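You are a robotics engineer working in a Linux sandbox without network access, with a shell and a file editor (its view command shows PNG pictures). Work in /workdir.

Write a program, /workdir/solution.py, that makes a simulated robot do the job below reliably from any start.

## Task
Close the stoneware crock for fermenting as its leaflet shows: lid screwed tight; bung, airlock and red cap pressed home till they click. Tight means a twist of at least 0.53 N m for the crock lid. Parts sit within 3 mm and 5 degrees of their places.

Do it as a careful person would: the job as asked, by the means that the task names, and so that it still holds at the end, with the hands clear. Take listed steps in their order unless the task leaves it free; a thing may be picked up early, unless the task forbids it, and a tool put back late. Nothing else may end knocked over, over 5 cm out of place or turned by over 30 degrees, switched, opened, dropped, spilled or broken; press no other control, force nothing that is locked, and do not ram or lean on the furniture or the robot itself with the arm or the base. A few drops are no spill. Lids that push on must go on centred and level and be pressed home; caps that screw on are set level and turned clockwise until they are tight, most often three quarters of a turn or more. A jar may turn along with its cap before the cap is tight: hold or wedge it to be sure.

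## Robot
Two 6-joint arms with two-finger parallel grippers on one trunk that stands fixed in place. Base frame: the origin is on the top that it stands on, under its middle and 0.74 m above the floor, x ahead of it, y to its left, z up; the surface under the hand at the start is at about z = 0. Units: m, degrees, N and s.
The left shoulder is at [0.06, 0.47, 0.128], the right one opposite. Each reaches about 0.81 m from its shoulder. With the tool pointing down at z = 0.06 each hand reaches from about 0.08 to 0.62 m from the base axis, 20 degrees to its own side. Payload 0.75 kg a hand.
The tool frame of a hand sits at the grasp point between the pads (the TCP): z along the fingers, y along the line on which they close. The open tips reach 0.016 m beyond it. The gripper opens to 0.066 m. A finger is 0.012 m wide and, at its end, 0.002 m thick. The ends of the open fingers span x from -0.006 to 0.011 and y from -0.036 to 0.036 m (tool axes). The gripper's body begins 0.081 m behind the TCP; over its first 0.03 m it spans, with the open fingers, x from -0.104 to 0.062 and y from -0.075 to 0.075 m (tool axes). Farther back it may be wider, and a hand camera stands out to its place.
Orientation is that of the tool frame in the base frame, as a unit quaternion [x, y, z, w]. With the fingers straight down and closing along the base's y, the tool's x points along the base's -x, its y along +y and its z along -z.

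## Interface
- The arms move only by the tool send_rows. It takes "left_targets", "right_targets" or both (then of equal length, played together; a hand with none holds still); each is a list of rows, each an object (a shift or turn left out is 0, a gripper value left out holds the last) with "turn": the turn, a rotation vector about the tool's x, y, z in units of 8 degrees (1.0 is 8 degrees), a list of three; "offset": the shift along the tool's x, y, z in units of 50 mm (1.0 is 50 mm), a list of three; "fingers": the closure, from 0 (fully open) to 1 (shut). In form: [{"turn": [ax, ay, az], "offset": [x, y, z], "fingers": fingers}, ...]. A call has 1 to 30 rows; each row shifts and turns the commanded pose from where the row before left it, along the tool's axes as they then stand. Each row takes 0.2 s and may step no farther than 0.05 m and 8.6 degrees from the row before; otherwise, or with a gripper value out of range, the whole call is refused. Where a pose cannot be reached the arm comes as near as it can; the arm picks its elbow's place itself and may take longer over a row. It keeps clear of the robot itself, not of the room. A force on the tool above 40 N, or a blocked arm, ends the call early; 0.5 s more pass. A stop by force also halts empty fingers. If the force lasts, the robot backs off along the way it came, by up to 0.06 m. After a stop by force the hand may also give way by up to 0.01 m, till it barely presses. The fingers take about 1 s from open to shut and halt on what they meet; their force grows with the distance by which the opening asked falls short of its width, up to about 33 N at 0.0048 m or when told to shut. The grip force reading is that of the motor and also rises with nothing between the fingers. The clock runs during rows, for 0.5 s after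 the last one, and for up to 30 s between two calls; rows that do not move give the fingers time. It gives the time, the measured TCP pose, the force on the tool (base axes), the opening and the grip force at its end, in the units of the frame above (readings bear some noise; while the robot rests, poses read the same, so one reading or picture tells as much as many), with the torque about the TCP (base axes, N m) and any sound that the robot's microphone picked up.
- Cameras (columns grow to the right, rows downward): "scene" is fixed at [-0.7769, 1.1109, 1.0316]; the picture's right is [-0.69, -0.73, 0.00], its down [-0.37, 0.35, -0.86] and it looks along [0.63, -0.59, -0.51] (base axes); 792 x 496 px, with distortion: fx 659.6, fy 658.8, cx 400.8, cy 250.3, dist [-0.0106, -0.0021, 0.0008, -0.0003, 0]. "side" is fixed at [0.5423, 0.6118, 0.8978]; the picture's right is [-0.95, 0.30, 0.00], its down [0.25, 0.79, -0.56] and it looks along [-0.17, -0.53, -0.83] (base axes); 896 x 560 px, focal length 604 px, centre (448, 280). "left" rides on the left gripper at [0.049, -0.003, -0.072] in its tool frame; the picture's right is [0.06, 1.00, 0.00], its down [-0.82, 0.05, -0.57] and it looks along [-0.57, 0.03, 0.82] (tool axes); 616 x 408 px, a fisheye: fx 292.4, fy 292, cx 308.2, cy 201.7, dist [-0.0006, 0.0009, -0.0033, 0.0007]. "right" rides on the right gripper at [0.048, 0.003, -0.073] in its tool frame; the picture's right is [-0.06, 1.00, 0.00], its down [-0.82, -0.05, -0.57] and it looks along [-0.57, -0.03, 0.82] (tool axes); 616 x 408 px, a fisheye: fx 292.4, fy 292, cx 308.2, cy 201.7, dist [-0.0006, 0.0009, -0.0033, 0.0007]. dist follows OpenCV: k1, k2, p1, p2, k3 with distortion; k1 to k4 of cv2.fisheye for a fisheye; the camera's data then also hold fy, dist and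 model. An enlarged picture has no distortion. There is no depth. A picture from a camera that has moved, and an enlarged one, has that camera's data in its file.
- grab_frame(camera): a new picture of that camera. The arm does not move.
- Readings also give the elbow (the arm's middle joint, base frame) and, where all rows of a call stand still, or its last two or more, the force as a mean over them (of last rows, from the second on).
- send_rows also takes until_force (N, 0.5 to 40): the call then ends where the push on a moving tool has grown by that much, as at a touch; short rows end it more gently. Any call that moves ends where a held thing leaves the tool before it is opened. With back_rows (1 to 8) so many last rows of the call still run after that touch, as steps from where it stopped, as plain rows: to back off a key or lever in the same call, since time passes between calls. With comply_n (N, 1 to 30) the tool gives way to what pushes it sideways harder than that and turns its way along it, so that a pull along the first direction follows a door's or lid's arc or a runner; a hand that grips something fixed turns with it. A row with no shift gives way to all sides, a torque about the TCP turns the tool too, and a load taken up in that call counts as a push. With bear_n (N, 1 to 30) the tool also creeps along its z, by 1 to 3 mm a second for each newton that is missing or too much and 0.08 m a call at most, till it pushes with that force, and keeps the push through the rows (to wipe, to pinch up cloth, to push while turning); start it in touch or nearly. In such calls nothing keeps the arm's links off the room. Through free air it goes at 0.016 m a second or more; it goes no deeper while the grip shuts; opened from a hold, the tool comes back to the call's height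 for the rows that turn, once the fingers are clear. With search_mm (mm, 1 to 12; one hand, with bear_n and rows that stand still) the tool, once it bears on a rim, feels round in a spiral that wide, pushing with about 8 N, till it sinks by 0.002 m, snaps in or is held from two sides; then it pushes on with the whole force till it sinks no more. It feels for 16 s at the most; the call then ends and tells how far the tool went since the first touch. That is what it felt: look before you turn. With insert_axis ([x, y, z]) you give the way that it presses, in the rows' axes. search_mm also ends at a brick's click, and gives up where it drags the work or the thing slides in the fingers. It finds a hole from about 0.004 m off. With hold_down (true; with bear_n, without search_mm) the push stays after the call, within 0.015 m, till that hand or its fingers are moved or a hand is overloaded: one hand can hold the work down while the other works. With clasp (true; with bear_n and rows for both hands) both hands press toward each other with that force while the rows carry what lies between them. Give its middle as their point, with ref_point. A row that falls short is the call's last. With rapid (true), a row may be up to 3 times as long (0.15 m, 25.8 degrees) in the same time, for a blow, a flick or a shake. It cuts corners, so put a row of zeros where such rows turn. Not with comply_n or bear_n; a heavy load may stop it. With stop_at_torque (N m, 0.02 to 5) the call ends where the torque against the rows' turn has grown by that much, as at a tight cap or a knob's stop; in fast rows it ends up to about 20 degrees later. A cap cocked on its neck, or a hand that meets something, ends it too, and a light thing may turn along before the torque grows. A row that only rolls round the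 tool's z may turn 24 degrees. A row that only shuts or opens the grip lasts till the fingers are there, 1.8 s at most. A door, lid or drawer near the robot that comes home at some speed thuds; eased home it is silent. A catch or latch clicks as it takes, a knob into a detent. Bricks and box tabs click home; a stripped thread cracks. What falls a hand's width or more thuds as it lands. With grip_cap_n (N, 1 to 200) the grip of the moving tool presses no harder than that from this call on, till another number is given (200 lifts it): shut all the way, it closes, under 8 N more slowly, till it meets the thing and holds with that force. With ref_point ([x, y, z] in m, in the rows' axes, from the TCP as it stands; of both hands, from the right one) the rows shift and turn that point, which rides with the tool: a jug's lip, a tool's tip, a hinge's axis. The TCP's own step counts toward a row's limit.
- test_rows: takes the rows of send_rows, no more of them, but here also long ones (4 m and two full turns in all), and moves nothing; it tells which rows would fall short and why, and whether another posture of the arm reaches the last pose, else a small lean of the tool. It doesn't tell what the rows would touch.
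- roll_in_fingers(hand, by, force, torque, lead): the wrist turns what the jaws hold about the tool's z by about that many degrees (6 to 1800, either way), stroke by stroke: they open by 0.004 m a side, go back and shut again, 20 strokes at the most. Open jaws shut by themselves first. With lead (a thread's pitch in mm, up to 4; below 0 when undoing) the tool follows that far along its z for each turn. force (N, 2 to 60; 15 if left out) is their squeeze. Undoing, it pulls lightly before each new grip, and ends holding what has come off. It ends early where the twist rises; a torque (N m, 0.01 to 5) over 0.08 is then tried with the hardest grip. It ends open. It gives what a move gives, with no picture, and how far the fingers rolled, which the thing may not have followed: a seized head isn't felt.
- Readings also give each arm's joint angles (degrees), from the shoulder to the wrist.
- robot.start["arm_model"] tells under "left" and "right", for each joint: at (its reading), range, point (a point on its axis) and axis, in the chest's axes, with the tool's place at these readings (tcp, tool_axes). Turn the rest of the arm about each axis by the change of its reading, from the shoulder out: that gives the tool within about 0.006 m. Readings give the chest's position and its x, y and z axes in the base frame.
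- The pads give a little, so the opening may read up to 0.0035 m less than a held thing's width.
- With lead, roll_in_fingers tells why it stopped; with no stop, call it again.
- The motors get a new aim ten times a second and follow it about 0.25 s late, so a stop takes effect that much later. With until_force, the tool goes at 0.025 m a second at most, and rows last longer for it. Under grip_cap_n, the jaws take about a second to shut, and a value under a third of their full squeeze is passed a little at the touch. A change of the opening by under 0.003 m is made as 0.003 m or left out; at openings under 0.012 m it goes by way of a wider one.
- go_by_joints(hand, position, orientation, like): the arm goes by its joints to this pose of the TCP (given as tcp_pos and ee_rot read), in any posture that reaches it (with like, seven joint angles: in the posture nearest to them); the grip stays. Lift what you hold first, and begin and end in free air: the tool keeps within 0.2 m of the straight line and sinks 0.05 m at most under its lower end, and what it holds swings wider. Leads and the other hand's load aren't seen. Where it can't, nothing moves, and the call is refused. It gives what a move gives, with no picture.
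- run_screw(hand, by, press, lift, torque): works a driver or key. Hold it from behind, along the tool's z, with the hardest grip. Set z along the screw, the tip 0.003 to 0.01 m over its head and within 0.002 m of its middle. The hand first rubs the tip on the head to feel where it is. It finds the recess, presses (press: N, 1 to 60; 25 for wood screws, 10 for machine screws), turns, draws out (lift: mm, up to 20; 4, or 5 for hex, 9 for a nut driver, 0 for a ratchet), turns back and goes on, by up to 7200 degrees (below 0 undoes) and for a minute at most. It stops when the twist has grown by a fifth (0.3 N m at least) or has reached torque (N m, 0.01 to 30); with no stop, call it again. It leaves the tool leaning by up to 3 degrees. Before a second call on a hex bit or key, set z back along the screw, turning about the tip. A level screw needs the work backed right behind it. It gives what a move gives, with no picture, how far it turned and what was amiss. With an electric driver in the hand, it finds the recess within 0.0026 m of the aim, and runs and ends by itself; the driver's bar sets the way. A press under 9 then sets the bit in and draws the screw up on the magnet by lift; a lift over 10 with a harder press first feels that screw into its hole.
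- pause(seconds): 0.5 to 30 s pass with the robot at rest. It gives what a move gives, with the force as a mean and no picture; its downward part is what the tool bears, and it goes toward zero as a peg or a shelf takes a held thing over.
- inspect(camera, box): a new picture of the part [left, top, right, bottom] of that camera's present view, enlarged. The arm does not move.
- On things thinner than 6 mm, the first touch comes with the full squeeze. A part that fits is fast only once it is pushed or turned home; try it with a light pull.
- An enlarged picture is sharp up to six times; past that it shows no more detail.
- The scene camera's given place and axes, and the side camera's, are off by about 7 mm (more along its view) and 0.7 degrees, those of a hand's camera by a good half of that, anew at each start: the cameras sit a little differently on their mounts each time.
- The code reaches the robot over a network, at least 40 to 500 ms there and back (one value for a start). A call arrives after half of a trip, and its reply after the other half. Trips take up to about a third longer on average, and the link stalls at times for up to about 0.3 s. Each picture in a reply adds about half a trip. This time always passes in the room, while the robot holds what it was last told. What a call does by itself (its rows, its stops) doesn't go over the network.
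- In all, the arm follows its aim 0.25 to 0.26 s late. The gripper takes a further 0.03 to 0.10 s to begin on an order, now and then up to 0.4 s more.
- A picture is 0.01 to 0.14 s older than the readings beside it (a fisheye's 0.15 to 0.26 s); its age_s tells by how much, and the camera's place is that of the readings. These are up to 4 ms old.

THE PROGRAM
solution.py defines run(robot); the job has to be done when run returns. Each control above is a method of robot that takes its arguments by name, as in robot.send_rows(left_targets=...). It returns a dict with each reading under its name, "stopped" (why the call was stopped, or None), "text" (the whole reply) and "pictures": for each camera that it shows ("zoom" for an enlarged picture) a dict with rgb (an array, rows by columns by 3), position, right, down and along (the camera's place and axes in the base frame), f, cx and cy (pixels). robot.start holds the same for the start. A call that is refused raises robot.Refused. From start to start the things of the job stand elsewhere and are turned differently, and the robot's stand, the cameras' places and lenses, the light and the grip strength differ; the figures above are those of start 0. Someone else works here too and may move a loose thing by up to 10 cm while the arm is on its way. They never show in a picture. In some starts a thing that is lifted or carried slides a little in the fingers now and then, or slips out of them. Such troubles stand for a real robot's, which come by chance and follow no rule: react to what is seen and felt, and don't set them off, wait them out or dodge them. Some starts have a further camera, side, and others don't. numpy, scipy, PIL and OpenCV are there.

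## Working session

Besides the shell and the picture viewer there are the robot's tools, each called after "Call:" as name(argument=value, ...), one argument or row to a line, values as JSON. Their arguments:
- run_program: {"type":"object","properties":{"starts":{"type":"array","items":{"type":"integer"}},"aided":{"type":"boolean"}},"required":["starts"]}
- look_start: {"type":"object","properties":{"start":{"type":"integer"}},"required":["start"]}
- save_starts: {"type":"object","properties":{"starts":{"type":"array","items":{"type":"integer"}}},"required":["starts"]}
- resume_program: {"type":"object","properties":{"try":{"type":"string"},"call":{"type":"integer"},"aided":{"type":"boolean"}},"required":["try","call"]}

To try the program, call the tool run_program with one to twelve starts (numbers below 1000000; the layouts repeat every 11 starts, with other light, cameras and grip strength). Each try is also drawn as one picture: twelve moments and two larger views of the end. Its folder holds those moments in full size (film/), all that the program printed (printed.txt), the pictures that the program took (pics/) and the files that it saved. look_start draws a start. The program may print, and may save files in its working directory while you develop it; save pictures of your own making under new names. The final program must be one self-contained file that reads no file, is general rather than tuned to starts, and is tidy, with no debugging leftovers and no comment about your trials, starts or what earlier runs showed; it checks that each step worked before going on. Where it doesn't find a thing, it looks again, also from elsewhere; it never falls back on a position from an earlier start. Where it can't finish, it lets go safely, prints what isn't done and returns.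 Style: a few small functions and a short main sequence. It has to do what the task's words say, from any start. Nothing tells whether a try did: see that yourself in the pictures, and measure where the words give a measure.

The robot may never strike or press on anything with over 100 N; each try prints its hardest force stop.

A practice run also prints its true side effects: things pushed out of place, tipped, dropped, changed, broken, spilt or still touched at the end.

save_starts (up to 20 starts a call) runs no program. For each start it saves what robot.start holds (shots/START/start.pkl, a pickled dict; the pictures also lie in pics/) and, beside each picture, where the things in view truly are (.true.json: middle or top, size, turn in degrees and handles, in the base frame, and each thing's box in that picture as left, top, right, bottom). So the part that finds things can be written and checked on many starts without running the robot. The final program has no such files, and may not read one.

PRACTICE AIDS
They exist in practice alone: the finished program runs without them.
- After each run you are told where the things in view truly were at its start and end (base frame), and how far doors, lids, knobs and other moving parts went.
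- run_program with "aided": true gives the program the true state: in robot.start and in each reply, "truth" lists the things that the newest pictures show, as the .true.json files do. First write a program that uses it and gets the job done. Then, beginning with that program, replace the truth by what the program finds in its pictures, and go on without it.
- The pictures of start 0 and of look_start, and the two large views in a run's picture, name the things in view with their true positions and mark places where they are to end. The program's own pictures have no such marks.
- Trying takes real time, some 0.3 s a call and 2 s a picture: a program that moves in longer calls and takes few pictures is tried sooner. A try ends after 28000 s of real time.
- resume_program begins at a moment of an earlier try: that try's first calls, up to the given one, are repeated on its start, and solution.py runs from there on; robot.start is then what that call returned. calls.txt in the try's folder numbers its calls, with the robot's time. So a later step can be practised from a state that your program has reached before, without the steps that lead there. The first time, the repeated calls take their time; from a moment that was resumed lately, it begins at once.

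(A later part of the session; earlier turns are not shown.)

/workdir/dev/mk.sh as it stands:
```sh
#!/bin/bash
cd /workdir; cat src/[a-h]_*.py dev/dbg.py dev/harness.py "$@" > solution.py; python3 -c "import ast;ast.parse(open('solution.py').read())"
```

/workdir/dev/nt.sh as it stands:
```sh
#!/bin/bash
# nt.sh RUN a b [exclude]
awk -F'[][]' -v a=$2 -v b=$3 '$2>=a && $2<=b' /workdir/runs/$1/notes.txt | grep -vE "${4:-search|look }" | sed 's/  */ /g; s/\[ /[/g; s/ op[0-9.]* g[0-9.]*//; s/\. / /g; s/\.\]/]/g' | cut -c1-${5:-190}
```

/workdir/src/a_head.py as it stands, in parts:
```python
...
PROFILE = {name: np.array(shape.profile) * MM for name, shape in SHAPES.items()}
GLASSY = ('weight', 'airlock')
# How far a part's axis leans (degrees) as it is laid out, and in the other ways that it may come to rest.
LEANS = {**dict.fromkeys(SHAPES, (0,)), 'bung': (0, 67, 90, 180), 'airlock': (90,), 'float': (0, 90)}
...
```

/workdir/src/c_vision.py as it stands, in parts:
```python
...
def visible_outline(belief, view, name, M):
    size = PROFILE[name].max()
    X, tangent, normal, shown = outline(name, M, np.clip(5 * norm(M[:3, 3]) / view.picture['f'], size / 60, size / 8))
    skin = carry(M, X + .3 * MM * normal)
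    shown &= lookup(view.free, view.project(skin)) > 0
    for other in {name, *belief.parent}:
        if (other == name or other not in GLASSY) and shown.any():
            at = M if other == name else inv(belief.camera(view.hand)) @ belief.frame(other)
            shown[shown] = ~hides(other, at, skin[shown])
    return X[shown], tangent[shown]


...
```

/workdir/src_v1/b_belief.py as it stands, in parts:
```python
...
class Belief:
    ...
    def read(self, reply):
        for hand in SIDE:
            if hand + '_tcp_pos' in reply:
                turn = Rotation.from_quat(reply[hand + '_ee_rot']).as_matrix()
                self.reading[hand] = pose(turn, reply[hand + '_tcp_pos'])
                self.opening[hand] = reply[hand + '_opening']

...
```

View /workdir/pics/m.png

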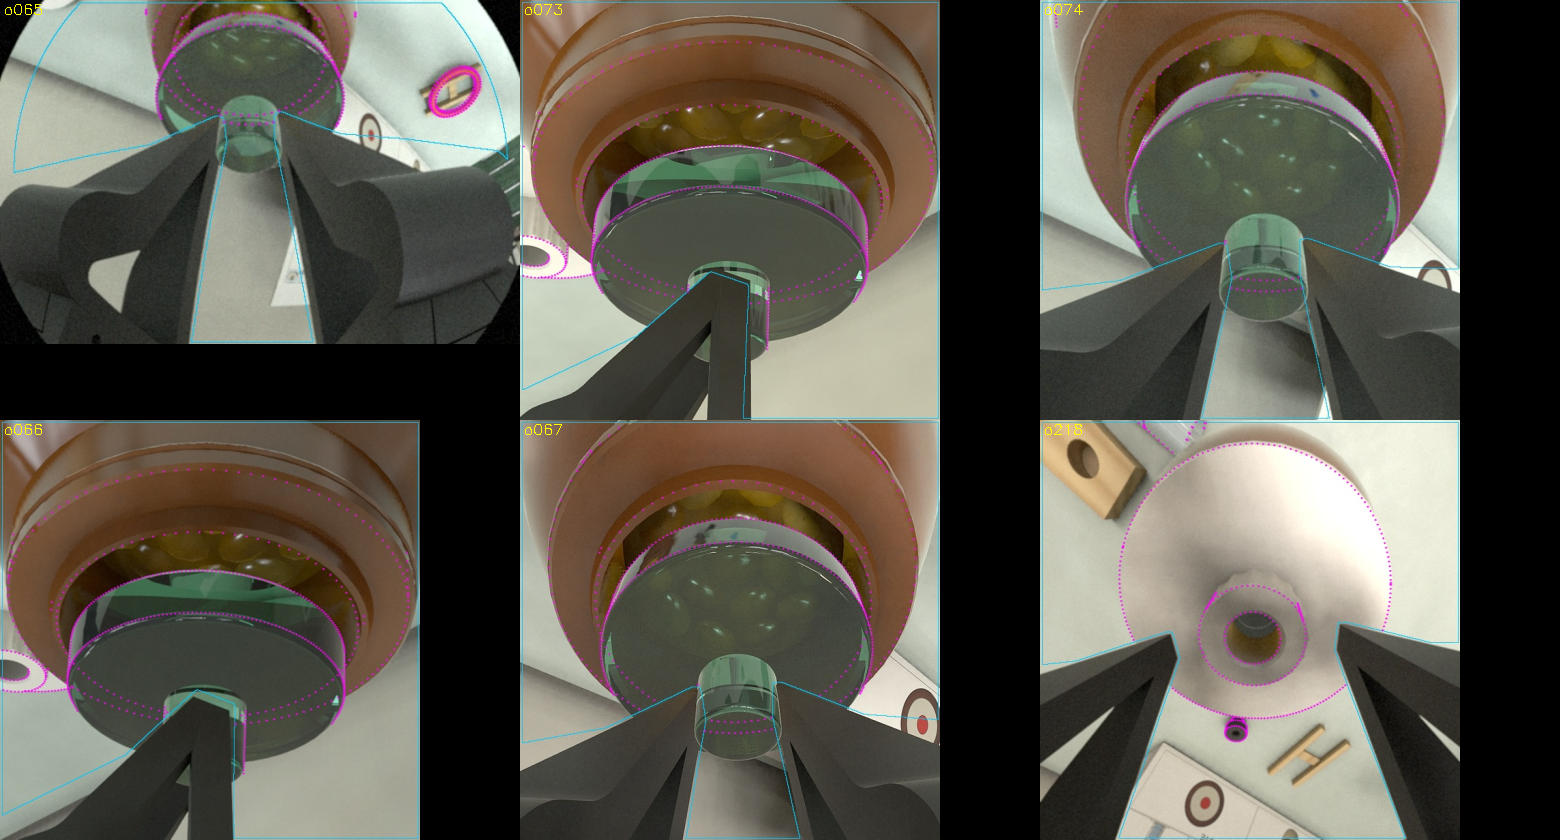

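```bash
cd /workdir && python3 - <<'EOF'
def sub(path, old, new):
    s=open(path).read(); assert s.count(old)==1,(path,old,s.count(old)); open(path,'w').write(s.replace(old,new))
sub('src/a_head.py',"GLASSY = ('weight', 'airlock')\n","SEE_THROUGH = 'airlock'\n")
sub('src/c_vision.py',"(other == name or other not in GLASSY)","(other == name or other != SEE_THROUGH)")
EOF
dev/mk.sh; cat dev/sum.py
```

```text
import sys,re,glob,os
for d in sorted(glob.glob(f'/workdir/runs/{sys.argv[1]}_start*'),key=os.path.getmtime):
    L=open(d+'/notes.txt').read().split('\n'); print('==',os.path.basename(d),L[-2])
    out=[]
    for l in L:
        l=re.sub(r' +',' ',l)
        if 'heard' in l: out.append(l.replace(' heard: ',''))
        elif 'stopped:' in l and 'torque grew' not in l or 'MOVED' in l and 'seal' not in l: out.append('| '+l[:100]+' |')
        elif 'seated False' in l: out.append('| '+l[:100]+' |')
    tw=[re.findall(r'M\[(.*?)\]',l)[0].split()[-1] for l in L if 'turn_lid' in l]
    print('  twists',' '.join(tw)); print('  ',' '.join(out))
```

Call:
run_program(
  starts=[40,41,42,43,44,45,46,47,48,49,50,51],
  aided=true,
)

```text
start 40: the program ran to its end; ended at 859 s after 500 calls; force stops 0; side effects: none; picture: runs/034_start40/film.png
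truly, at the start (base frame, m): stoneware crock middle [0.37, 0.022, 0.081], turned -89.0 degrees; glass weight middle [0.186, 0.078, 0.017], turned -121.0 degrees; rubber seal middle [0.392, 0.195, 0.015], turned -81.0 degrees; airlock float middle [0.251, 0.18, 0.015], turned 38.0 degrees; crock lid middle [0.501, -0.158, 0.022], turned -130.0 degrees; rubber bung middle [0.169, -0.048, 0.013], turned -60.0 degrees; airlock middle [0.166, -0.149, 0.017], turned 79.0 degrees; airlock cap middle [0.378, -0.326, 0.006], turned -150.0 degrees; airlock holder middle [0.256, -0.147, 0.013], turned -95.0 degrees; seal rest middle [0.392, 0.195, 0.006], turned -81.0 degrees; fermenting crock leaflet middle [0.587, 0.287, 0.133], turned -90.0 degrees; light switch rocker middle [0.684, 0.15, 0.453], turned to 7.0 degrees (shut -7.0, open 7.0)
truly, at the end (base frame, m): stoneware crock middle [0.37, 0.022, 0.081], turned -89.0 degrees; glass weight middle [0.37, 0.022, 0.139], turned -108.0 degrees; rubber seal middle [0.371, 0.022, 0.161], turned -90.0 degrees; airlock float middle [0.37, 0.023, 0.228], turned 36.0 degrees; crock lid middle [0.37, 0.022, 0.17], turned -86.0 degrees; rubber bung middle [0.37, 0.022, 0.191], turned -60.0 degrees; airlock middle [0.37, 0.022, 0.222], turned 49.0 degrees; airlock cap middle [0.37, 0.022, 0.256], turned -49.0 degrees; airlock holder middle [0.256, -0.147, 0.013], turned -95.0 degrees; lemon quarter middle [0.171, -0.625, 0.019], turned -38.0 degrees; seal rest middle [0.39, 0.198, 0.006], turned -80.0 degrees; lemon quarter middle [0.074, -0.62, 0.019], turned -55.0 degrees; lemon board middle [0.12, -0.655, 0.005], turned -90.0 degrees; lemon quarter middle [0.163, -0.7, 0.019], turned -63.0 degrees; fermenting crock leaflet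 middle [0.587, 0.287, 0.133], turned -90.0 degrees
truly, parts that move: light switch rocker turns from -7 (shut) to 7 (open) degrees: 7 at the start, 7 to 7 on the way, 7 at the end
[500] The crock is closed.

start 41: the program ran to its end; ended at 812 s after 480 calls; force stops 0; side effects: none; picture: runs/034_start41/film.png
truly, at the start (base frame, m): stoneware crock middle [0.312, 0.046, 0.081], turned -92.0 degrees; glass weight middle [0.249, 0.194, 0.017], turned -98.0 degrees; rubber seal middle [0.387, 0.241, 0.015], turned -104.0 degrees; airlock float middle [0.158, 0.14, 0.015], turned 23.0 degrees; crock lid middle [0.378, -0.191, 0.022], turned -152.0 degrees; rubber bung middle [0.176, -0.17, 0.013], turned -153.0 degrees; airlock middle [0.17, -0.086, 0.017], turned -18.0 degrees; airlock cap middle [0.193, -0.333, 0.006], turned -103.0 degrees; airlock holder middle [0.25, -0.18, 0.013], turned -90.0 degrees; seal rest middle [0.387, 0.241, 0.006], turned -104.0 degrees; fermenting crock leaflet middle [0.582, 0.297, 0.133], turned -91.0 degrees; light switch rocker middle [0.683, 0.15, 0.453], turned to 7.0 degrees (shut -7.0, open 7.0)
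truly, at the end (base frame, m): stoneware crock middle [0.312, 0.046, 0.081], turned -92.0 degrees; glass weight middle [0.313, 0.045, 0.139], turned -138.0 degrees; rubber seal middle [0.312, 0.046, 0.161], turned -113.0 degrees; airlock float middle [0.313, 0.045, 0.228], turned 56.0 degrees; crock lid middle [0.312, 0.046, 0.17], turned -120.0 degrees; rubber bung middle [0.312, 0.046, 0.191], turned -122.0 degrees; airlock middle [0.312, 0.046, 0.222], turned -150.0 degrees; airlock cap middle [0.312, 0.046, 0.256], turned 178.0 degrees; airlock holder middle [0.25, -0.18, 0.013], turned -90.0 degrees; seal rest middle [0.386, 0.242, 0.006], turned -102.0 degrees; lemon quarter middle [0.171, -0.625, 0.019], turned -38.0 degrees; lemon quarter middle [0.074, -0.62, 0.019], turned -55.0 degrees; lemon board middle [0.12, -0.655, 0.005], turned -90.0 degrees; lemon quarter middle [0.164, -0.7, 0.019], turned -63.0 degrees; fermenting crock leaflet middle [0.582, 0.297, 0.133], turned -91.0 degrees
truly, parts that move: light switch rocker turns from -7 (shut) to 7 (open) degrees: 7 at the start, 7 to 7 on the way, 7 at the end
[159] Trouble: stopped in row 6 (right hand): the held thing left the tool; the commanded pose is now the measured one.
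[480] The crock is closed.

start 42: the program ran to its end; ended at 766 s after 457 calls; force stops 0; side effects: none; picture: runs/034_start42/film.png
truly, at the start (base frame, m): stoneware crock middle [0.232, 0.015, 0.081], turned -129.0 degrees; glass weight middle [0.436, -0.053, 0.017], turned -178.0 degrees; rubber seal middle [0.311, 0.266, 0.015], turned -108.0 degrees; airlock float middle [0.097, 0.231, 0.015], turned 149.0 degrees; crock lid middle [0.419, -0.212, 0.022], turned 167.0 degrees; rubber bung middle [0.312, -0.322, 0.013], turned -120.0 degrees; airlock middle [0.238, -0.319, 0.017], turned 7.0 degrees; airlock cap middle [0.402, -0.362, 0.006], turned -1.0 degrees; airlock holder middle [0.25, -0.18, 0.013], turned -90.0 degrees; seal rest middle [0.311, 0.266, 0.006], turned -108.0 degrees; fermenting crock leaflet middle [0.582, 0.296, 0.133], turned -91.0 degrees; light switch rocker middle [0.684, 0.15, 0.453], turned to 7.0 degrees (shut -7.0, open 7.0)
truly, at the end (base frame, m): stoneware crock middle [0.232, 0.015, 0.081], turned -129.0 degrees; glass weight middle [0.232, 0.016, 0.139], turned -158.0 degrees; rubber seal middle [0.232, 0.015, 0.161], turned -137.0 degrees; airlock float middle [0.232, 0.016, 0.228], turned 108.0 degrees; crock lid middle [0.232, 0.015, 0.17], turned 174.0 degrees; rubber bung middle [0.232, 0.015, 0.191], turned -51.0 degrees; airlock middle [0.232, 0.015, 0.222], turned -80.0 degrees; airlock cap middle [0.232, 0.015, 0.256], turned 96.0 degrees; seal rest middle [0.308, 0.268, 0.006], turned -107.0 degrees; airlock holder middle [0.25, -0.18, 0.013], turned -90.0 degrees; lemon quarter middle [0.171, -0.625, 0.019], turned -38.0 degrees; lemon quarter middle [0.074, -0.62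, 0.019], turned -55.0 degrees; lemon board middle [0.12, -0.655, 0.005], turned -90.0 degrees; lemon quarter middle [0.163, -0.7, 0.019], turned -63.0 degrees; fermenting crock leaflet middle [0.582, 0.296, 0.133], turned -91.0 degrees
truly, parts that move: light switch rocker turns from -7 (shut) to 7 (open) degrees: 7 at the start, 7 to 7 on the way, 7 at the end
[457] The crock is closed.

start 43: the program ran to its end; ended at 833 s after 505 calls; force stops 0; side effects: none; picture: runs/034_start43/film.png
truly, at the start (base frame, m): stoneware crock middle [0.184, -0.008, 0.081], turned -86.0 degrees; glass weight middle [0.398, -0.048, 0.017], turned -52.0 degrees; rubber seal middle [0.392, 0.105, 0.015], turned -73.0 degrees; airlock float middle [0.179, 0.212, 0.015], turned 168.0 degrees; crock lid middle [0.49, -0.223, 0.022], turned 12.0 degrees; rubber bung middle [0.328, -0.141, 0.013], turned -147.0 degrees; airlock middle [0.343, -0.244, 0.017], turned 180.0 degrees; airlock cap middle [0.198, -0.357, 0.006], turned -18.0 degrees; airlock holder middle [0.25, -0.18, 0.013], turned -90.0 degrees; seal rest middle [0.392, 0.105, 0.006], turned -73.0 degrees; fermenting crock leaflet middle [0.585, 0.264, 0.133], turned -89.0 degrees; light switch rocker middle [0.683, 0.15, 0.453], turned to 7.0 degrees (shut -7.0, open 7.0)
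truly, at the end (base frame, m): stoneware crock middle [0.184, -0.008, 0.081], turned -86.0 degrees; glass weight middle [0.184, -0.008, 0.139], turned -31.0 degrees; rubber seal middle [0.185, -0.007, 0.161], turned -117.0 degrees; airlock float middle [0.185, -0.01, 0.228], turned 126.0 degrees; crock lid middle [0.184, -0.008, 0.17], turned 27.0 degrees; rubber bung middle [0.184, -0.008, 0.191], turned -127.0 degrees; airlock middle [0.184, -0.008, 0.222], turned -130.0 degrees; airlock cap middle [0.184, -0.008, 0.256], turned 165.0 degrees; airlock holder middle [0.25, -0.18, 0.013], turned -90.0 degrees; lemon quarter middle [0.171, -0.625, 0.019], turned -38.0 degrees; lemon quarter middle [0.074, -0.62, 0.019], turned -55.0 degrees; lemon board middle [0.12, -0.655, 0.005], turned -90.0 degrees; seal rest middle [0.391, 0.107, 0.006], turned -73.0 degrees; lemon quarter middle [0.164, -0.7, 0.019], turned -63.0 degrees; fermenting crock leaflet middle [0.585, 0.264, 0.133], turned -89.0 degrees
truly, parts that move: light switch rocker turns from -7 (shut) to 7 (open) degrees: 7 at the start, 7 to 7 on the way, 7 at the end
[230] Trouble: the lid is not where it was.
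[505] The crock is closed.

start 44: the program ran to its end; ended at 890 s after 546 calls; force stops 0; side effects: none; picture: runs/034_start44/film.png
truly, at the start (base frame, m): stoneware crock middle [0.383, -0.006, 0.081], turned 117.0 degrees; glass weight middle [0.311, 0.204, 0.017], turned -52.0 degrees; rubber seal middle [0.443, 0.199, 0.015], turned -86.0 degrees; airlock float middle [0.135, 0.081, 0.015], turned -169.0 degrees; crock lid middle [0.497, -0.24, 0.022], turned -92.0 degrees; rubber bung middle [0.376, -0.419, 0.013], turned -7.0 degrees; airlock middle [0.168, -0.018, 0.017], turned 145.0 degrees; airlock cap middle [0.275, -0.345, 0.006], turned 10.0 degrees; airlock holder middle [0.3, -0.23, 0.013], turned -90.0 degrees; seal rest middle [0.443, 0.199, 0.006], turned -86.0 degrees; fermenting crock leaflet middle [0.633, 0.255, 0.133], turned -88.0 degrees
truly, at the end (base frame, m): stoneware crock middle [0.383, -0.007, 0.081], turned 117.0 degrees; glass weight middle [0.383, -0.007, 0.139], turned -22.0 degrees; rubber seal middle [0.384, -0.007, 0.161], turned -134.0 degrees; airlock float middle [0.381, -0.005, 0.228], turned 122.0 degrees; crock lid middle [0.383, -0.007, 0.17], turned -64.0 degrees; rubber bung middle [0.383, -0.007, 0.191], turned 82.0 degrees; airlock middle [0.383, -0.007, 0.222], turned -180.0 degrees; airlock cap middle [0.383, -0.007, 0.256], turned 100.0 degrees; airlock holder middle [0.301, -0.229, 0.013], turned -90.0 degrees; seal rest middle [0.435, 0.205, 0.006], turned -80.0 degrees; lemon quarter middle [0.221, -0.675, 0.019], turned -38.0 degrees; lemon quarter middle [0.124, -0.67, 0.019], turned -55.0 degrees
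truly, parts that move: light switch rocker turns from -7 (shut) to 7 (open) degrees: 7 at the start, 7 to 7 on the way, 7 at the end
[546] The crock is closed.

start 45: the program ran to its end; ended at 807 s after 462 calls; force stops 0; side effects: none; picture: runs/034_start45/film.png
truly, at the start (base frame, m): stoneware crock middle [0.272, 0.029, 0.081], turned 16.0 degrees; glass weight middle [0.244, 0.189, 0.017], turned -93.0 degrees; rubber seal middle [0.382, 0.207, 0.015], turned -103.0 degrees; airlock float middle [0.131, 0.2, 0.015], turned -128.0 degrees; crock lid middle [0.557, -0.197, 0.022], turned -55.0 degrees; rubber bung middle [0.391, -0.359, 0.013], turned 110.0 degrees; airlock middle [0.122, -0.214, 0.017], turned -32.0 degrees; airlock cap middle [0.23, -0.314, 0.006], turned -22.0 degrees; airlock holder middle [0.25, -0.18, 0.013], turned -90.0 degrees; seal rest middle [0.382, 0.207, 0.006], turned -103.0 degrees; fermenting crock leaflet middle [0.579, 0.286, 0.133], turned -92.0 degrees; light switch rocker middle [0.684, 0.15, 0.453], turned to 7.0 degrees (shut -7.0, open 7.0)
truly, at the end (base frame, m): stoneware crock middle [0.272, 0.029, 0.081], turned 16.0 degrees; glass weight middle [0.272, 0.03, 0.139], turned -124.0 degrees; rubber seal middle [0.272, 0.029, 0.161], turned -123.0 degrees; airlock float middle [0.272, 0.028, 0.228], turned -146.0 degrees; crock lid middle [0.272, 0.029, 0.17], turned -25.0 degrees; rubber bung middle [0.272, 0.029, 0.191], turned -147.0 degrees; airlock middle [0.272, 0.029, 0.222], turned -90.0 degrees; airlock cap middle [0.272, 0.029, 0.256], turned 79.0 degrees; airlock holder middle [0.25, -0.18, 0.013], turned -90.0 degrees; lemon quarter middle [0.171, -0.625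, 0.019], turned -38.0 degrees; seal rest middle [0.38, 0.209, 0.006], turned -102.0 degrees; lemon quarter middle [0.074, -0.62, 0.019], turned -55.0 degrees; lemon board middle [0.12, -0.655, 0.005], turned -90.0 degrees; lemon quarter middle [0.163, -0.7, 0.019], turned -63.0 degrees; fermenting crock leaflet middle [0.579, 0.286, 0.133], turned -92.0 degrees
truly, parts that move: light switch rocker turns from -7 (shut) to 7 (open) degrees: 7 at the start, 7 to 7 on the way, 7 at the end
[462] The crock is closed.

start 46: the program ran to its end; ended at 829 s after 467 calls; force stops 0; side effects: none; picture: runs/034_start46/film.png
truly, at the start (base frame, m): stoneware crock middle [0.316, 0.052, 0.081], turned -101.0 degrees; glass weight middle [0.133, -0.003, 0.017], turned -94.0 degrees; rubber seal middle [0.392, 0.226, 0.015], turned -95.0 degrees; airlock float middle [0.269, 0.236, 0.015], turned 114.0 degrees; crock lid middle [0.492, -0.2, 0.022], turned 113.0 degrees; rubber bung middle [0.203, -0.095, 0.013], turned -107.0 degrees; airlock middle [0.378, -0.389, 0.017], turned -93.0 degrees; airlock cap middle [0.19, -0.307, 0.006], turned 90.0 degrees; airlock holder middle [0.25, -0.18, 0.013], turned -90.0 degrees; seal rest middle [0.392, 0.226, 0.006], turned -95.0 degrees; light switch rocker middle [0.683, 0.15, 0.453], turned to 7.0 degrees (shut -7.0, open 7.0)
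truly, at the end (base frame, m): stoneware crock middle [0.316, 0.052, 0.081], turned -101.0 degrees; glass weight middle [0.316, 0.054, 0.139], turned -92.0 degrees; rubber seal middle [0.317, 0.053, 0.161], turned -108.0 degrees; airlock float middle [0.318, 0.05, 0.228], turned 130.0 degrees; crock lid middle [0.316, 0.052, 0.17], turned 152.0 degrees; rubber bung middle [0.316, 0.052, 0.191], turned -88.0 degrees; airlock middle [0.316, 0.052, 0.222], turned -141.0 degrees; airlock cap middle [0.316, 0.052, 0.256], turned 6.0 degrees; airlock holder middle [0.25, -0.18, 0.013], turned -90.0 degrees; seal rest middle [0.388, 0.229, 0.006], turned -97.0 degrees; lemon quarter middle [0.171, -0.625, 0.019], turned -38.0 degrees; lemon quarter middle [0.074, -0.62, 0.019], turned -55.0 degrees; lemon board middle [0.12, -0.655, 0.005], turned -90.0 degrees; fermenting crock leaflet middle [0.578, 0.346, 0.133], turned -90.0 degrees; lemon quarter middle [0.164, -0.7, 0.019], turned -63.0 degrees
truly, parts that move: light switch rocker turns from -7 (shut) to 7 (open) degrees: 7 at the start, 7 to 7 on the way, 7 at the end
[56] Trouble: stopped in row 6 (left hand): the held thing left the tool; the commanded pose is now the measured one.
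[467] The crock is closed.

start 47: the program ran to its end; ended at 974 s after 543 calls; force stops 0; side effects: none; picture: runs/034_start47/film.png
truly, at the start (base frame, m): stoneware crock middle [0.254, 0.018, 0.081], turned -85.0 degrees; glass weight middle [0.221, 0.182, 0.017], turned 149.0 degrees; rubber seal middle [0.441, 0.191, 0.015], turned -75.0 degrees; airlock float middle [0.49, 0.361, 0.015], turned 79.0 degrees; crock lid middle [0.567, -0.032, 0.022], turned 74.0 degrees; rubber bung middle [0.442, -0.283, 0.013], turned 144.0 degrees; airlock middle [0.446, -0.174, 0.017], turned -106.0 degrees; airlock cap middle [0.344, -0.358, 0.006], turned -125.0 degrees; airlock holder middle [0.3, -0.18, 0.013], turned -90.0 degrees; seal rest middle [0.441, 0.191, 0.006], turned -75.0 degrees; fermenting crock leaflet middle [0.634, 0.293, 0.133], turned -90.0 degrees
truly, at the end (base frame, m): stoneware crock middle [0.253, 0.017, 0.081], turned -83.0 degrees; glass weight middle [0.253, 0.017, 0.139], turned 110.0 degrees; rubber seal middle [0.254, 0.017, 0.161], turned -109.0 degrees; airlock float middle [0.254, 0.015, 0.228], turned 46.0 degrees; crock lid middle [0.253, 0.017, 0.17], turned 83.0 degrees; rubber bung middle [0.253, 0.017, 0.191], turned -143.0 degrees; airlock middle [0.253, 0.017, 0.222], turned -49.0 degrees; airlock cap middle [0.253, 0.017, 0.256], turned -25.0 degrees; airlock holder middle [0.3, -0.18, 0.013], turned -90.0 degrees; lemon quarter middle [0.221, -0.625, 0.019], turned -38.0 degrees; lemon quarter middle [0.124, -0.62, 0.019], turned -55.0 degrees; lemon board middle [0.17, -0.655, 0.005], turned -90.0 degrees; seal rest middle [0.44, 0.192, 0.006], turned -74.0 degrees; lemon quarter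 middle [0.214, -0.7, 0.019], turned -63.0 degrees; lemon quarter middle [0.117, -0.7, 0.019], turned -30.0 degrees
truly, parts that move: light switch rocker turns from -7 (shut) to 7 (open) degrees: 7 at the start, 7 to 7 on the way, 7 at the end
[164] Trouble: the lid is not where it was.
[348] Trouble: the airlock is not where it was.
[360] Trouble: the airlock is not where it was.
[372] Trouble: the airlock is not where it was.
[384] Trouble: the airlock is not where it was.
[543] The crock is closed.

start 48: the program ran to its end; ended at 944 s after 452 calls; force stops 0; side effects: none; picture: runs/034_start48/film.png
truly, at the start (base frame, m): stoneware crock middle [0.252, -0.05, 0.081], turned -180.0 degrees; glass weight middle [0.233, 0.141, 0.017], turned -95.0 degrees; rubber seal middle [0.396, 0.204, 0.015], turned -80.0 degrees; airlock float middle [0.14, 0.241, 0.015], turned 164.0 degrees; crock lid middle [0.437, -0.11, 0.022], turned -88.0 degrees; rubber bung middle [0.424, 0.08, 0.013], turned 82.0 degrees; airlock middle [0.236, -0.183, 0.017], turned 99.0 degrees; airlock cap middle [0.371, -0.387, 0.006], turned -104.0 degrees; airlock holder middle [0.3, -0.23, 0.013], turned -90.0 degrees; seal rest middle [0.396, 0.204, 0.006], turned -80.0 degrees; fermenting crock leaflet middle [0.629, 0.24, 0.133], turned -90.0 degrees
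truly, at the end (base frame, m): stoneware crock middle [0.252, -0.05, 0.081], turned -180.0 degrees; glass weight middle [0.251, -0.05, 0.139], turned -75.0 degrees; rubber seal middle [0.252, -0.05, 0.161], turned -112.0 degrees; airlock float middle [0.254, -0.049, 0.228], turned -135.0 degrees; crock lid middle [0.252, -0.05, 0.17], turned -72.0 degrees; rubber bung middle [0.252, -0.05, 0.191], turned 46.0 degrees; airlock middle [0.252, -0.05, 0.222], turned -29.0 degrees; airlock cap middle [0.252, -0.05, 0.256], turned -4.0 degrees; airlock holder middle [0.3, -0.23, 0.013], turned -90.0 degrees; seal rest middle [0.393, 0.208, 0.006], turned -76.0 degrees; lemon quarter middle [0.221, -0.675, 0.019], turned -38.0 degrees; lemon quarter middle [0.124, -0.67, 0.019], turned -55.0 degrees
truly, parts that move: light switch rocker turns from -7 (shut) to 7 (open) degrees: 7 at the start, 7 to 7 on the way, 7 at the end
[452] The crock is closed.

start 49: the program ran to its end; ended at 1001 s after 601 calls; force stops 0; side effects: none; picture: runs/034_start49/film.png
truly, at the start (base frame, m): stoneware crock middle [0.414, 0.009, 0.081], turned -106.0 degrees; glass weight middle [0.245, 0.245, 0.017], turned -83.0 degrees; rubber seal middle [0.43, 0.213, 0.015], turned -82.0 degrees; airlock float middle [0.251, 0.126, 0.015], turned 88.0 degrees; crock lid middle [0.443, -0.179, 0.022], turned 78.0 degrees; rubber bung middle [0.219, -0.034, 0.013], turned 118.0 degrees; airlock middle [0.23, -0.389, 0.017], turned -36.0 degrees; airlock cap middle [0.55, -0.31, 0.006], turned 176.0 degrees; airlock holder middle [0.3, -0.23, 0.013], turned -90.0 degrees; seal rest middle [0.43, 0.213, 0.006], turned -82.0 degrees
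truly, at the end (base frame, m): stoneware crock middle [0.413, 0.009, 0.081], turned -108.0 degrees; glass weight middle [0.414, 0.009, 0.139], turned -55.0 degrees; rubber seal middle [0.413, 0.01, 0.161], turned 140.0 degrees; airlock float middle [0.412, 0.01, 0.228], turned 81.0 degrees; crock lid middle [0.413, 0.009, 0.17], turned 24.0 degrees; rubber bung middle [0.413, 0.009, 0.191], turned 104.0 degrees; airlock middle [0.413, 0.009, 0.222], turned -141.0 degrees; airlock cap middle [0.413, 0.009, 0.256], turned 163.0 degrees; airlock holder middle [0.3, -0.23, 0.013], turned -90.0 degrees; seal rest middle [0.428, 0.214, 0.006], turned -82.0 degrees; lemon quarter middle [0.221, -0.675, 0.019], turned -38.0 degrees; lemon quarter middle [0.124, -0.67, 0.019], turned -55.0 degrees
truly, parts that move: light switch rocker turns from -7 (shut) to 7 (open) degrees: 7 at the start, 7 to 7 on the way, 7 at the end
[47] Trouble: the weight is not where it was.
[134] Trouble: stopped in row 14 (left hand): the held thing left the tool; the commanded pose is now the measured one.
[200] Trouble: stopped in row 5 (right hand): the held thing left the tool; the commanded pose is now the measured one.
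[601] The crock is closed.

start 50: the program ran to its end; ended at 858 s after 541 calls; force stops 0; side effects: none; picture: runs/034_start50/film.png
truly, at the start (base frame, m): stoneware crock middle [0.451, -0.081, 0.081], turned -120.0 degrees; glass weight middle [0.277, 0.1, 0.017], turned -175.0 degrees; rubber seal middle [0.342, 0.248, 0.015], turned -104.0 degrees; airlock float middle [0.154, -0.016, 0.015], turned -147.0 degrees; crock lid middle [0.507, -0.308, 0.022], turned -9.0 degrees; rubber bung middle [0.254, -0.035, 0.013], turned -173.0 degrees; airlock middle [0.273, -0.088, 0.017], turned 142.0 degrees; airlock cap middle [0.361, -0.297, 0.006], turned 63.0 degrees; airlock holder middle [0.25, -0.18, 0.013], turned -90.0 degrees; seal rest middle [0.342, 0.248, 0.006], turned -104.0 degrees; fermenting crock leaflet middle [0.571, 0.275, 0.133], turned -90.0 degrees; light switch rocker middle [0.684, 0.15, 0.453], turned to 7.0 degrees (shut -7.0, open 7.0)
truly, at the end (base frame, m): stoneware crock middle [0.451, -0.082, 0.081], turned -120.0 degrees; glass weight middle [0.451, -0.082, 0.139], turned 156.0 degrees; rubber seal middle [0.452, -0.081, 0.161], turned -39.0 degrees; airlock float middle [0.45, -0.082, 0.228], turned 140.0 degrees; crock lid middle [0.451, -0.082, 0.17], turned 2.0 degrees; rubber bung middle [0.451, -0.082, 0.191], turned 133.0 degrees; airlock middle [0.451, -0.082, 0.222], turned -80.0 degrees; airlock cap middle [0.451, -0.082, 0.256], turned 126.0 degrees; airlock holder middle [0.25, -0.18, 0.013], turned -90.0 degrees; seal rest middle [0.342, 0.251, 0.006], turned -106.0 degrees; lemon quarter middle [0.171, -0.625, 0.019], turned -38.0 degrees; lemon quarter middle [0.074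, -0.62, 0.019], turned -55.0 degrees; lemon board middle [0.12, -0.655, 0.005], turned -90.0 degrees; fermenting crock leaflet middle [0.571, 0.275, 0.133], turned -90.0 degrees; lemon quarter middle [0.163, -0.7, 0.019], turned -63.0 degrees
truly, parts that move: light switch rocker turns from -7 (shut) to 7 (open) degrees: 7 at the start, 7 to 7 on the way, 7 at the end
[541] The crock is closed.

start 51: the program ran to its end; ended at 786 s after 494 calls; force stops 0; side effects: none; picture: runs/034_start51/film.png
truly, at the start (base frame, m): stoneware crock middle [0.37, 0.022, 0.081], turned -89.0 degrees; glass weight middle [0.186, 0.078, 0.017], turned -121.0 degrees; rubber seal middle [0.392, 0.195, 0.015], turned -81.0 degrees; airlock float middle [0.251, 0.18, 0.015], turned 38.0 degrees; crock lid middle [0.501, -0.158, 0.022], turned -130.0 degrees; rubber bung middle [0.169, -0.048, 0.013], turned -60.0 degrees; airlock middle [0.166, -0.149, 0.017], turned 79.0 degrees; airlock cap middle [0.378, -0.326, 0.006], turned -150.0 degrees; airlock holder middle [0.256, -0.147, 0.013], turned -95.0 degrees; seal rest middle [0.392, 0.195, 0.006], turned -81.0 degrees; fermenting crock leaflet middle [0.587, 0.287, 0.133], turned -90.0 degrees; light switch rocker middle [0.684, 0.15, 0.453], turned to 7.0 degrees (shut -7.0, open 7.0)
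truly, at the end (base frame, m): stoneware crock middle [0.371, 0.024, 0.081], turned -87.0 degrees; glass weight middle [0.371, 0.024, 0.139], turned -109.0 degrees; rubber seal middle [0.373, 0.024, 0.161], turned -89.0 degrees; airlock float middle [0.371, 0.024, 0.228], turned 35.0 degrees; crock lid middle [0.371, 0.024, 0.17], turned -161.0 degrees; rubber bung middle [0.371, 0.024, 0.191], turned -50.0 degrees; airlock middle [0.371, 0.024, 0.222], turned 49.0 degrees; airlock cap middle [0.371, 0.024, 0.256], turned -23.0 degrees; airlock holder middle [0.256, -0.147, 0.013], turned -95.0 degrees; lemon quarter middle [0.171, -0.625, 0.019], turned -38.0 degrees; seal rest middle [0.389, 0.197, 0.006], turned -81.0 degrees; lemon quarter middle [0.074, -0.62, 0.019], turned -55.0 degrees; lemon board middle [0.12, -0.655, 0.005], turned -90.0 degrees; lemon quarter middle [0.163, -0.7, 0.019], turned -63.0 degrees; fermenting crock leaflet middle [0.587, 0.287, 0.133], turned -90.0 degrees
truly, parts that move: light switch rocker turns from -7 (shut) to 7 (open) degrees: 7 at the start, 7 to 7 on the way, 7 at the end
[430] Trouble: the cap is not where it was.
[494] The crock is closed.
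```

```bash
cd /workdir && python3 dev/sum.py 034 | cut -c1-420; grep -h "TIGHT GOAL" runs/034*/notes.txt | head; dev/nt.sh 034_start47 336 400 "xxx" 150 | head -40
```

```text
== 034_start42 real 1076 s, cpu 62 s
  twists 17. 18. -54. 14. 53. 70. 84.
   [295]snap [352]snap [454]snap
== 034_start51 real 1101 s, cpu 58 s
  twists 24. 21. 21. 22. -20. 48. 72. 80.
   [306]snap [349]snap | [428] MOVED cap [0.378, -0.326, 0.006] -> [0.403, -0.405, 0.006] tilt 0 | [490]snap
== 034_start45 real 1146 s, cpu 60 s
  twists 22. 20. -48. 28. 51. 65. 74. 73. 76.
   [294]snap [346]snap [459]snap
== 034_start46 real 1159 s, cpu 64 s
  twists 16. 16. -27. 36. 55. 68. 79.
   | [56] stopped: stopped in row 6 (left hand): the held thing left the tool; the commanded pose is now  | [308]snap [354]snap [464]snap
== 034_start41 real 1134 s, cpu 63 s
  twists 21. 20. -36. 36. 53. 62. 64. 76.
   | [159] stopped: stopped in row 6 (right hand): the held thing left the tool; the commanded pose is no | [313]snap [367]snap [477]snap
== 034_start43 real 1149 s, cpu 60 s
  twists 16. 16. 42. -12. 9. 26. 51. 58. 61. 59. 40. 44. 60. 64. 94.
   [332]snap [377]snap [502]snap
== 034_start40 real 1179 s, cpu 59 s
  twists 25. 23. 25. 19. -55. 21. 67. 81.
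   [325]snap [379]snap [497]snap
== 034_start50 real 1214 s, cpu 57 s
  twists 28. 24. 17. 22. 26. 26. -60. 25. 69. 93.
   [362]snap [410]snap [538]snap
== 034_start48 real 1233 s, cpu 60 s
  twists 13. 15. -56. 16. 62. 70. 65. 68. 79.
   [296]snap [343]snap [449]snap
== 034_start44 real 1227 s, cpu 63 s
  twists 25. 27. 19. 19. 21. 26. -67. 36. 82. 96.
   [371]snap [422]snap [543]snap
== 034_start47 real 1331 s, cpu 76 s
  twists 16. 22. -19. 30. 52. 63. 69. 77.
   | [160] MOVED lid [0.567, -0.032, 0.022] -> [0.573, -0.091, 0.022] tilt 0 | [330]snap [430]snap [540]snap
== 034_start49 real 1344 s, cpu 75 s
  twists 19. 20. 18. 19. 20. 14. -49. 45. 77. 103.
   | [45] MOVED weight [0.245, 0.245, 0.017] -> [0.28, 0.289, 0.017] tilt 0 | | [46] MOVED weight [0.28, 0.289, 0.017] -> [0.3, 0.314, 0.017] tilt 0 | | [134] MOVED float [0.251, 0.126, 0.015] -> [0.247, 0.134, 0.015] tilt 0 | | [134] stopped: stopped in row 14 (left hand): the held thing left the tool; the commanded pose is no | [134]thud | [158] MOVED float [0.247, 0.134, 0.015] -> [0.225, 0.148, 0.015] tilt 0 | | 
[336] look right zoom lid:0.67 bung:0.91
[342] search airlock 90 right wide 0.42 share 0.48 at [443.5 -172 17.5] axis [-0.3 -1 -0 ] off [-2.5 2 0.5] axis.true 1.0
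[343] search airlock 90 right zoom 0.59 share 0.71 at [442.8 -171.6 17.7] axis [-0.3 -1 -0 ] off [-3.2 2.4 0.7] axis.true 1.0
[344] plan_grip ===== airlock right tilt -60 worth 0.34 
[348] look right float:0.72 airlock!:0.49
[348] PRINT Trouble: the airlock is not where it was.
[354] search airlock 90 right wide 0.35 share 0.43 at [441.3 -172.8 19.9] axis [-0.3 -1 -0 ] off [-4.7 1.2 2.9] axis.true 1.0
[355] search airlock 90 right zoom 0.55 share 0.69 at [443 -172.3 17.9] axis [-0.3 -1 -0 ] off [-3 1.7 0.9] axis.true 1.0
[356] plan_grip ===== airlock right tilt -65 worth 0.27 
[360] look right float:0.73 airlock!:0.49
[360] PRINT Trouble: the airlock is not where it was.
[366] search airlock 90 right wide 0.50 share 0.56 at [443.5 -171.3 12.1] axis [-0.3 -1 -0 ] off [-2.5 2.7 -4.9] axis.true 1.0
[367] search airlock 90 right zoom 0.60 share 0.72 at [442.9 -171.9 19 ] axis [-0.3 -1 -0 ] off [-3.1 2.1 2 ] axis.true 1.0
[368] plan_grip ===== airlock right tilt -60 worth 0.33 
[372] look right float:0.73 airlock!:0.43
[372] PRINT Trouble: the airlock is not where it was.
[378] search airlock 90 right wide 0.56 share 0.61 at [443.2 -172 13.3] axis [-0.3 -1 -0 ] off [-2.8 2 -3.7] axis.true 1.0
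[379] search airlock 90 right zoom 0.63 share 0.73 at [443.2 -171.9 15.9] axis [-0.3 -1 -0 ] off [-2.8 2.1 -1.1] axis.true 1.0
[380] plan_grip ===== airlock right tilt -65 worth 0.29 
[384] look right float:0.71 airlock!:0.45
[384] PRINT Trouble: the airlock is not where it was.
[390] search airlock 90 right wide 0.40 share 0.45 at [444 -171.4 12.6] axis [-0.3 -1 -0 ] off [-2 2.6 -4.4] axis.true 1.0
[391] search airlock 90 right zoom 0.60 share 0.71 at [443.6 -171.7 15.8] axis [-0.3 -1 -0 ] off [-2.4 2.3 -1.2] axis.true 1.0
[392] plan_grip ===== airlock right tilt -75 worth 0.20 
[396] look right float:0.73 airlock:0.55
[400] look right zoom airlock:0.56
```

```bash
cd /workdir/dev && python3 mont.py 3 616 408 ../runs/034_start47/o{348,372,400}.jpg ../runs/034_start43/o230.jpg; cd ..; dev/nt.sh 034_start49 126 165 "xxx" 170 | head -40;  dev/nt.sh 034_start43 226 231 "xxx" 170
```

```text
[127] look left zoom seal:0.84
[130] grasp seal miss[1 -0.5 1.3 -0.5 -0.3 -0.6] F[-0.7 0.7 2.7] M[3 5 3]
[133] look left crock!:0.38 seal:0.86
[133] take bel[13.2 206.9 63.7] tilt[0.6 0.6] | true seal[15 205 61] t1 y-84 F[1.9 -0.3 -5.5] M[-9 -16 4]
[134] MOVED float [0.251, 0.126, 0.015] -> [0.247, 0.134, 0.015] tilt 0
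[134] stopped: stopped in row 14 (left hand): the held thing left the tool; the commanded pose is now the measured one
[134] heard: thud
[134] PRINT Trouble: stopped in row 14 (left hand): the held thing left the tool; the commanded pose is now the measured one.
[144] search seal 0 left wide 0.70 share 0.90 at [255.7 76.1 18.6] axis [0 -0.2 1 ] off [-2.3 1.1 0.6] axis.true 1.0
[145] search seal 0 left zoom 0.76 share 0.85 at [255.8 76.4 22.7] axis [0 -0.3 1 ] off [-2.2 1.4 4.7] axis.true 1.0
[146] plan_grip ===== seal left tilt 25 worth 0.87 
[150] look left crock!:0.43 bung:0.93 airlock:0.66 seal:0.89
[153] look left zoom bung:0.96 float!:0.25 seal:0.83
[158] MOVED float [0.247, 0.134, 0.015] -> [0.225, 0.148, 0.015] tilt 0
[158] grasp seal miss[0.4 -0.1 0.1 -0.3 -0.2 0.1] F[-2 6.5 0.1] M[-20 -4 -2]
[161] look left bung:0.91 seal:0.77
[161] take bel[-159.6 69 67.3] tilt[2.1 -16.8] | true seal[-158 70 66] t17 y122 F[0.5 -1.6 -3.7] M[-15 -2 0]
[165] look left crock:0.85 lid:0.62 cap:0.94 airlock:0.68 weight:0.81 seal:0.77
[227] let_go lid[0 0 172] t0 y155 crock[185 -8 81] t0 y-86 F[-1.3 -6.5 -2.7] M[8 -9 -3]
[230] look right lid!:0.49
[230] PRINT Trouble: the lid is not where it was.
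```

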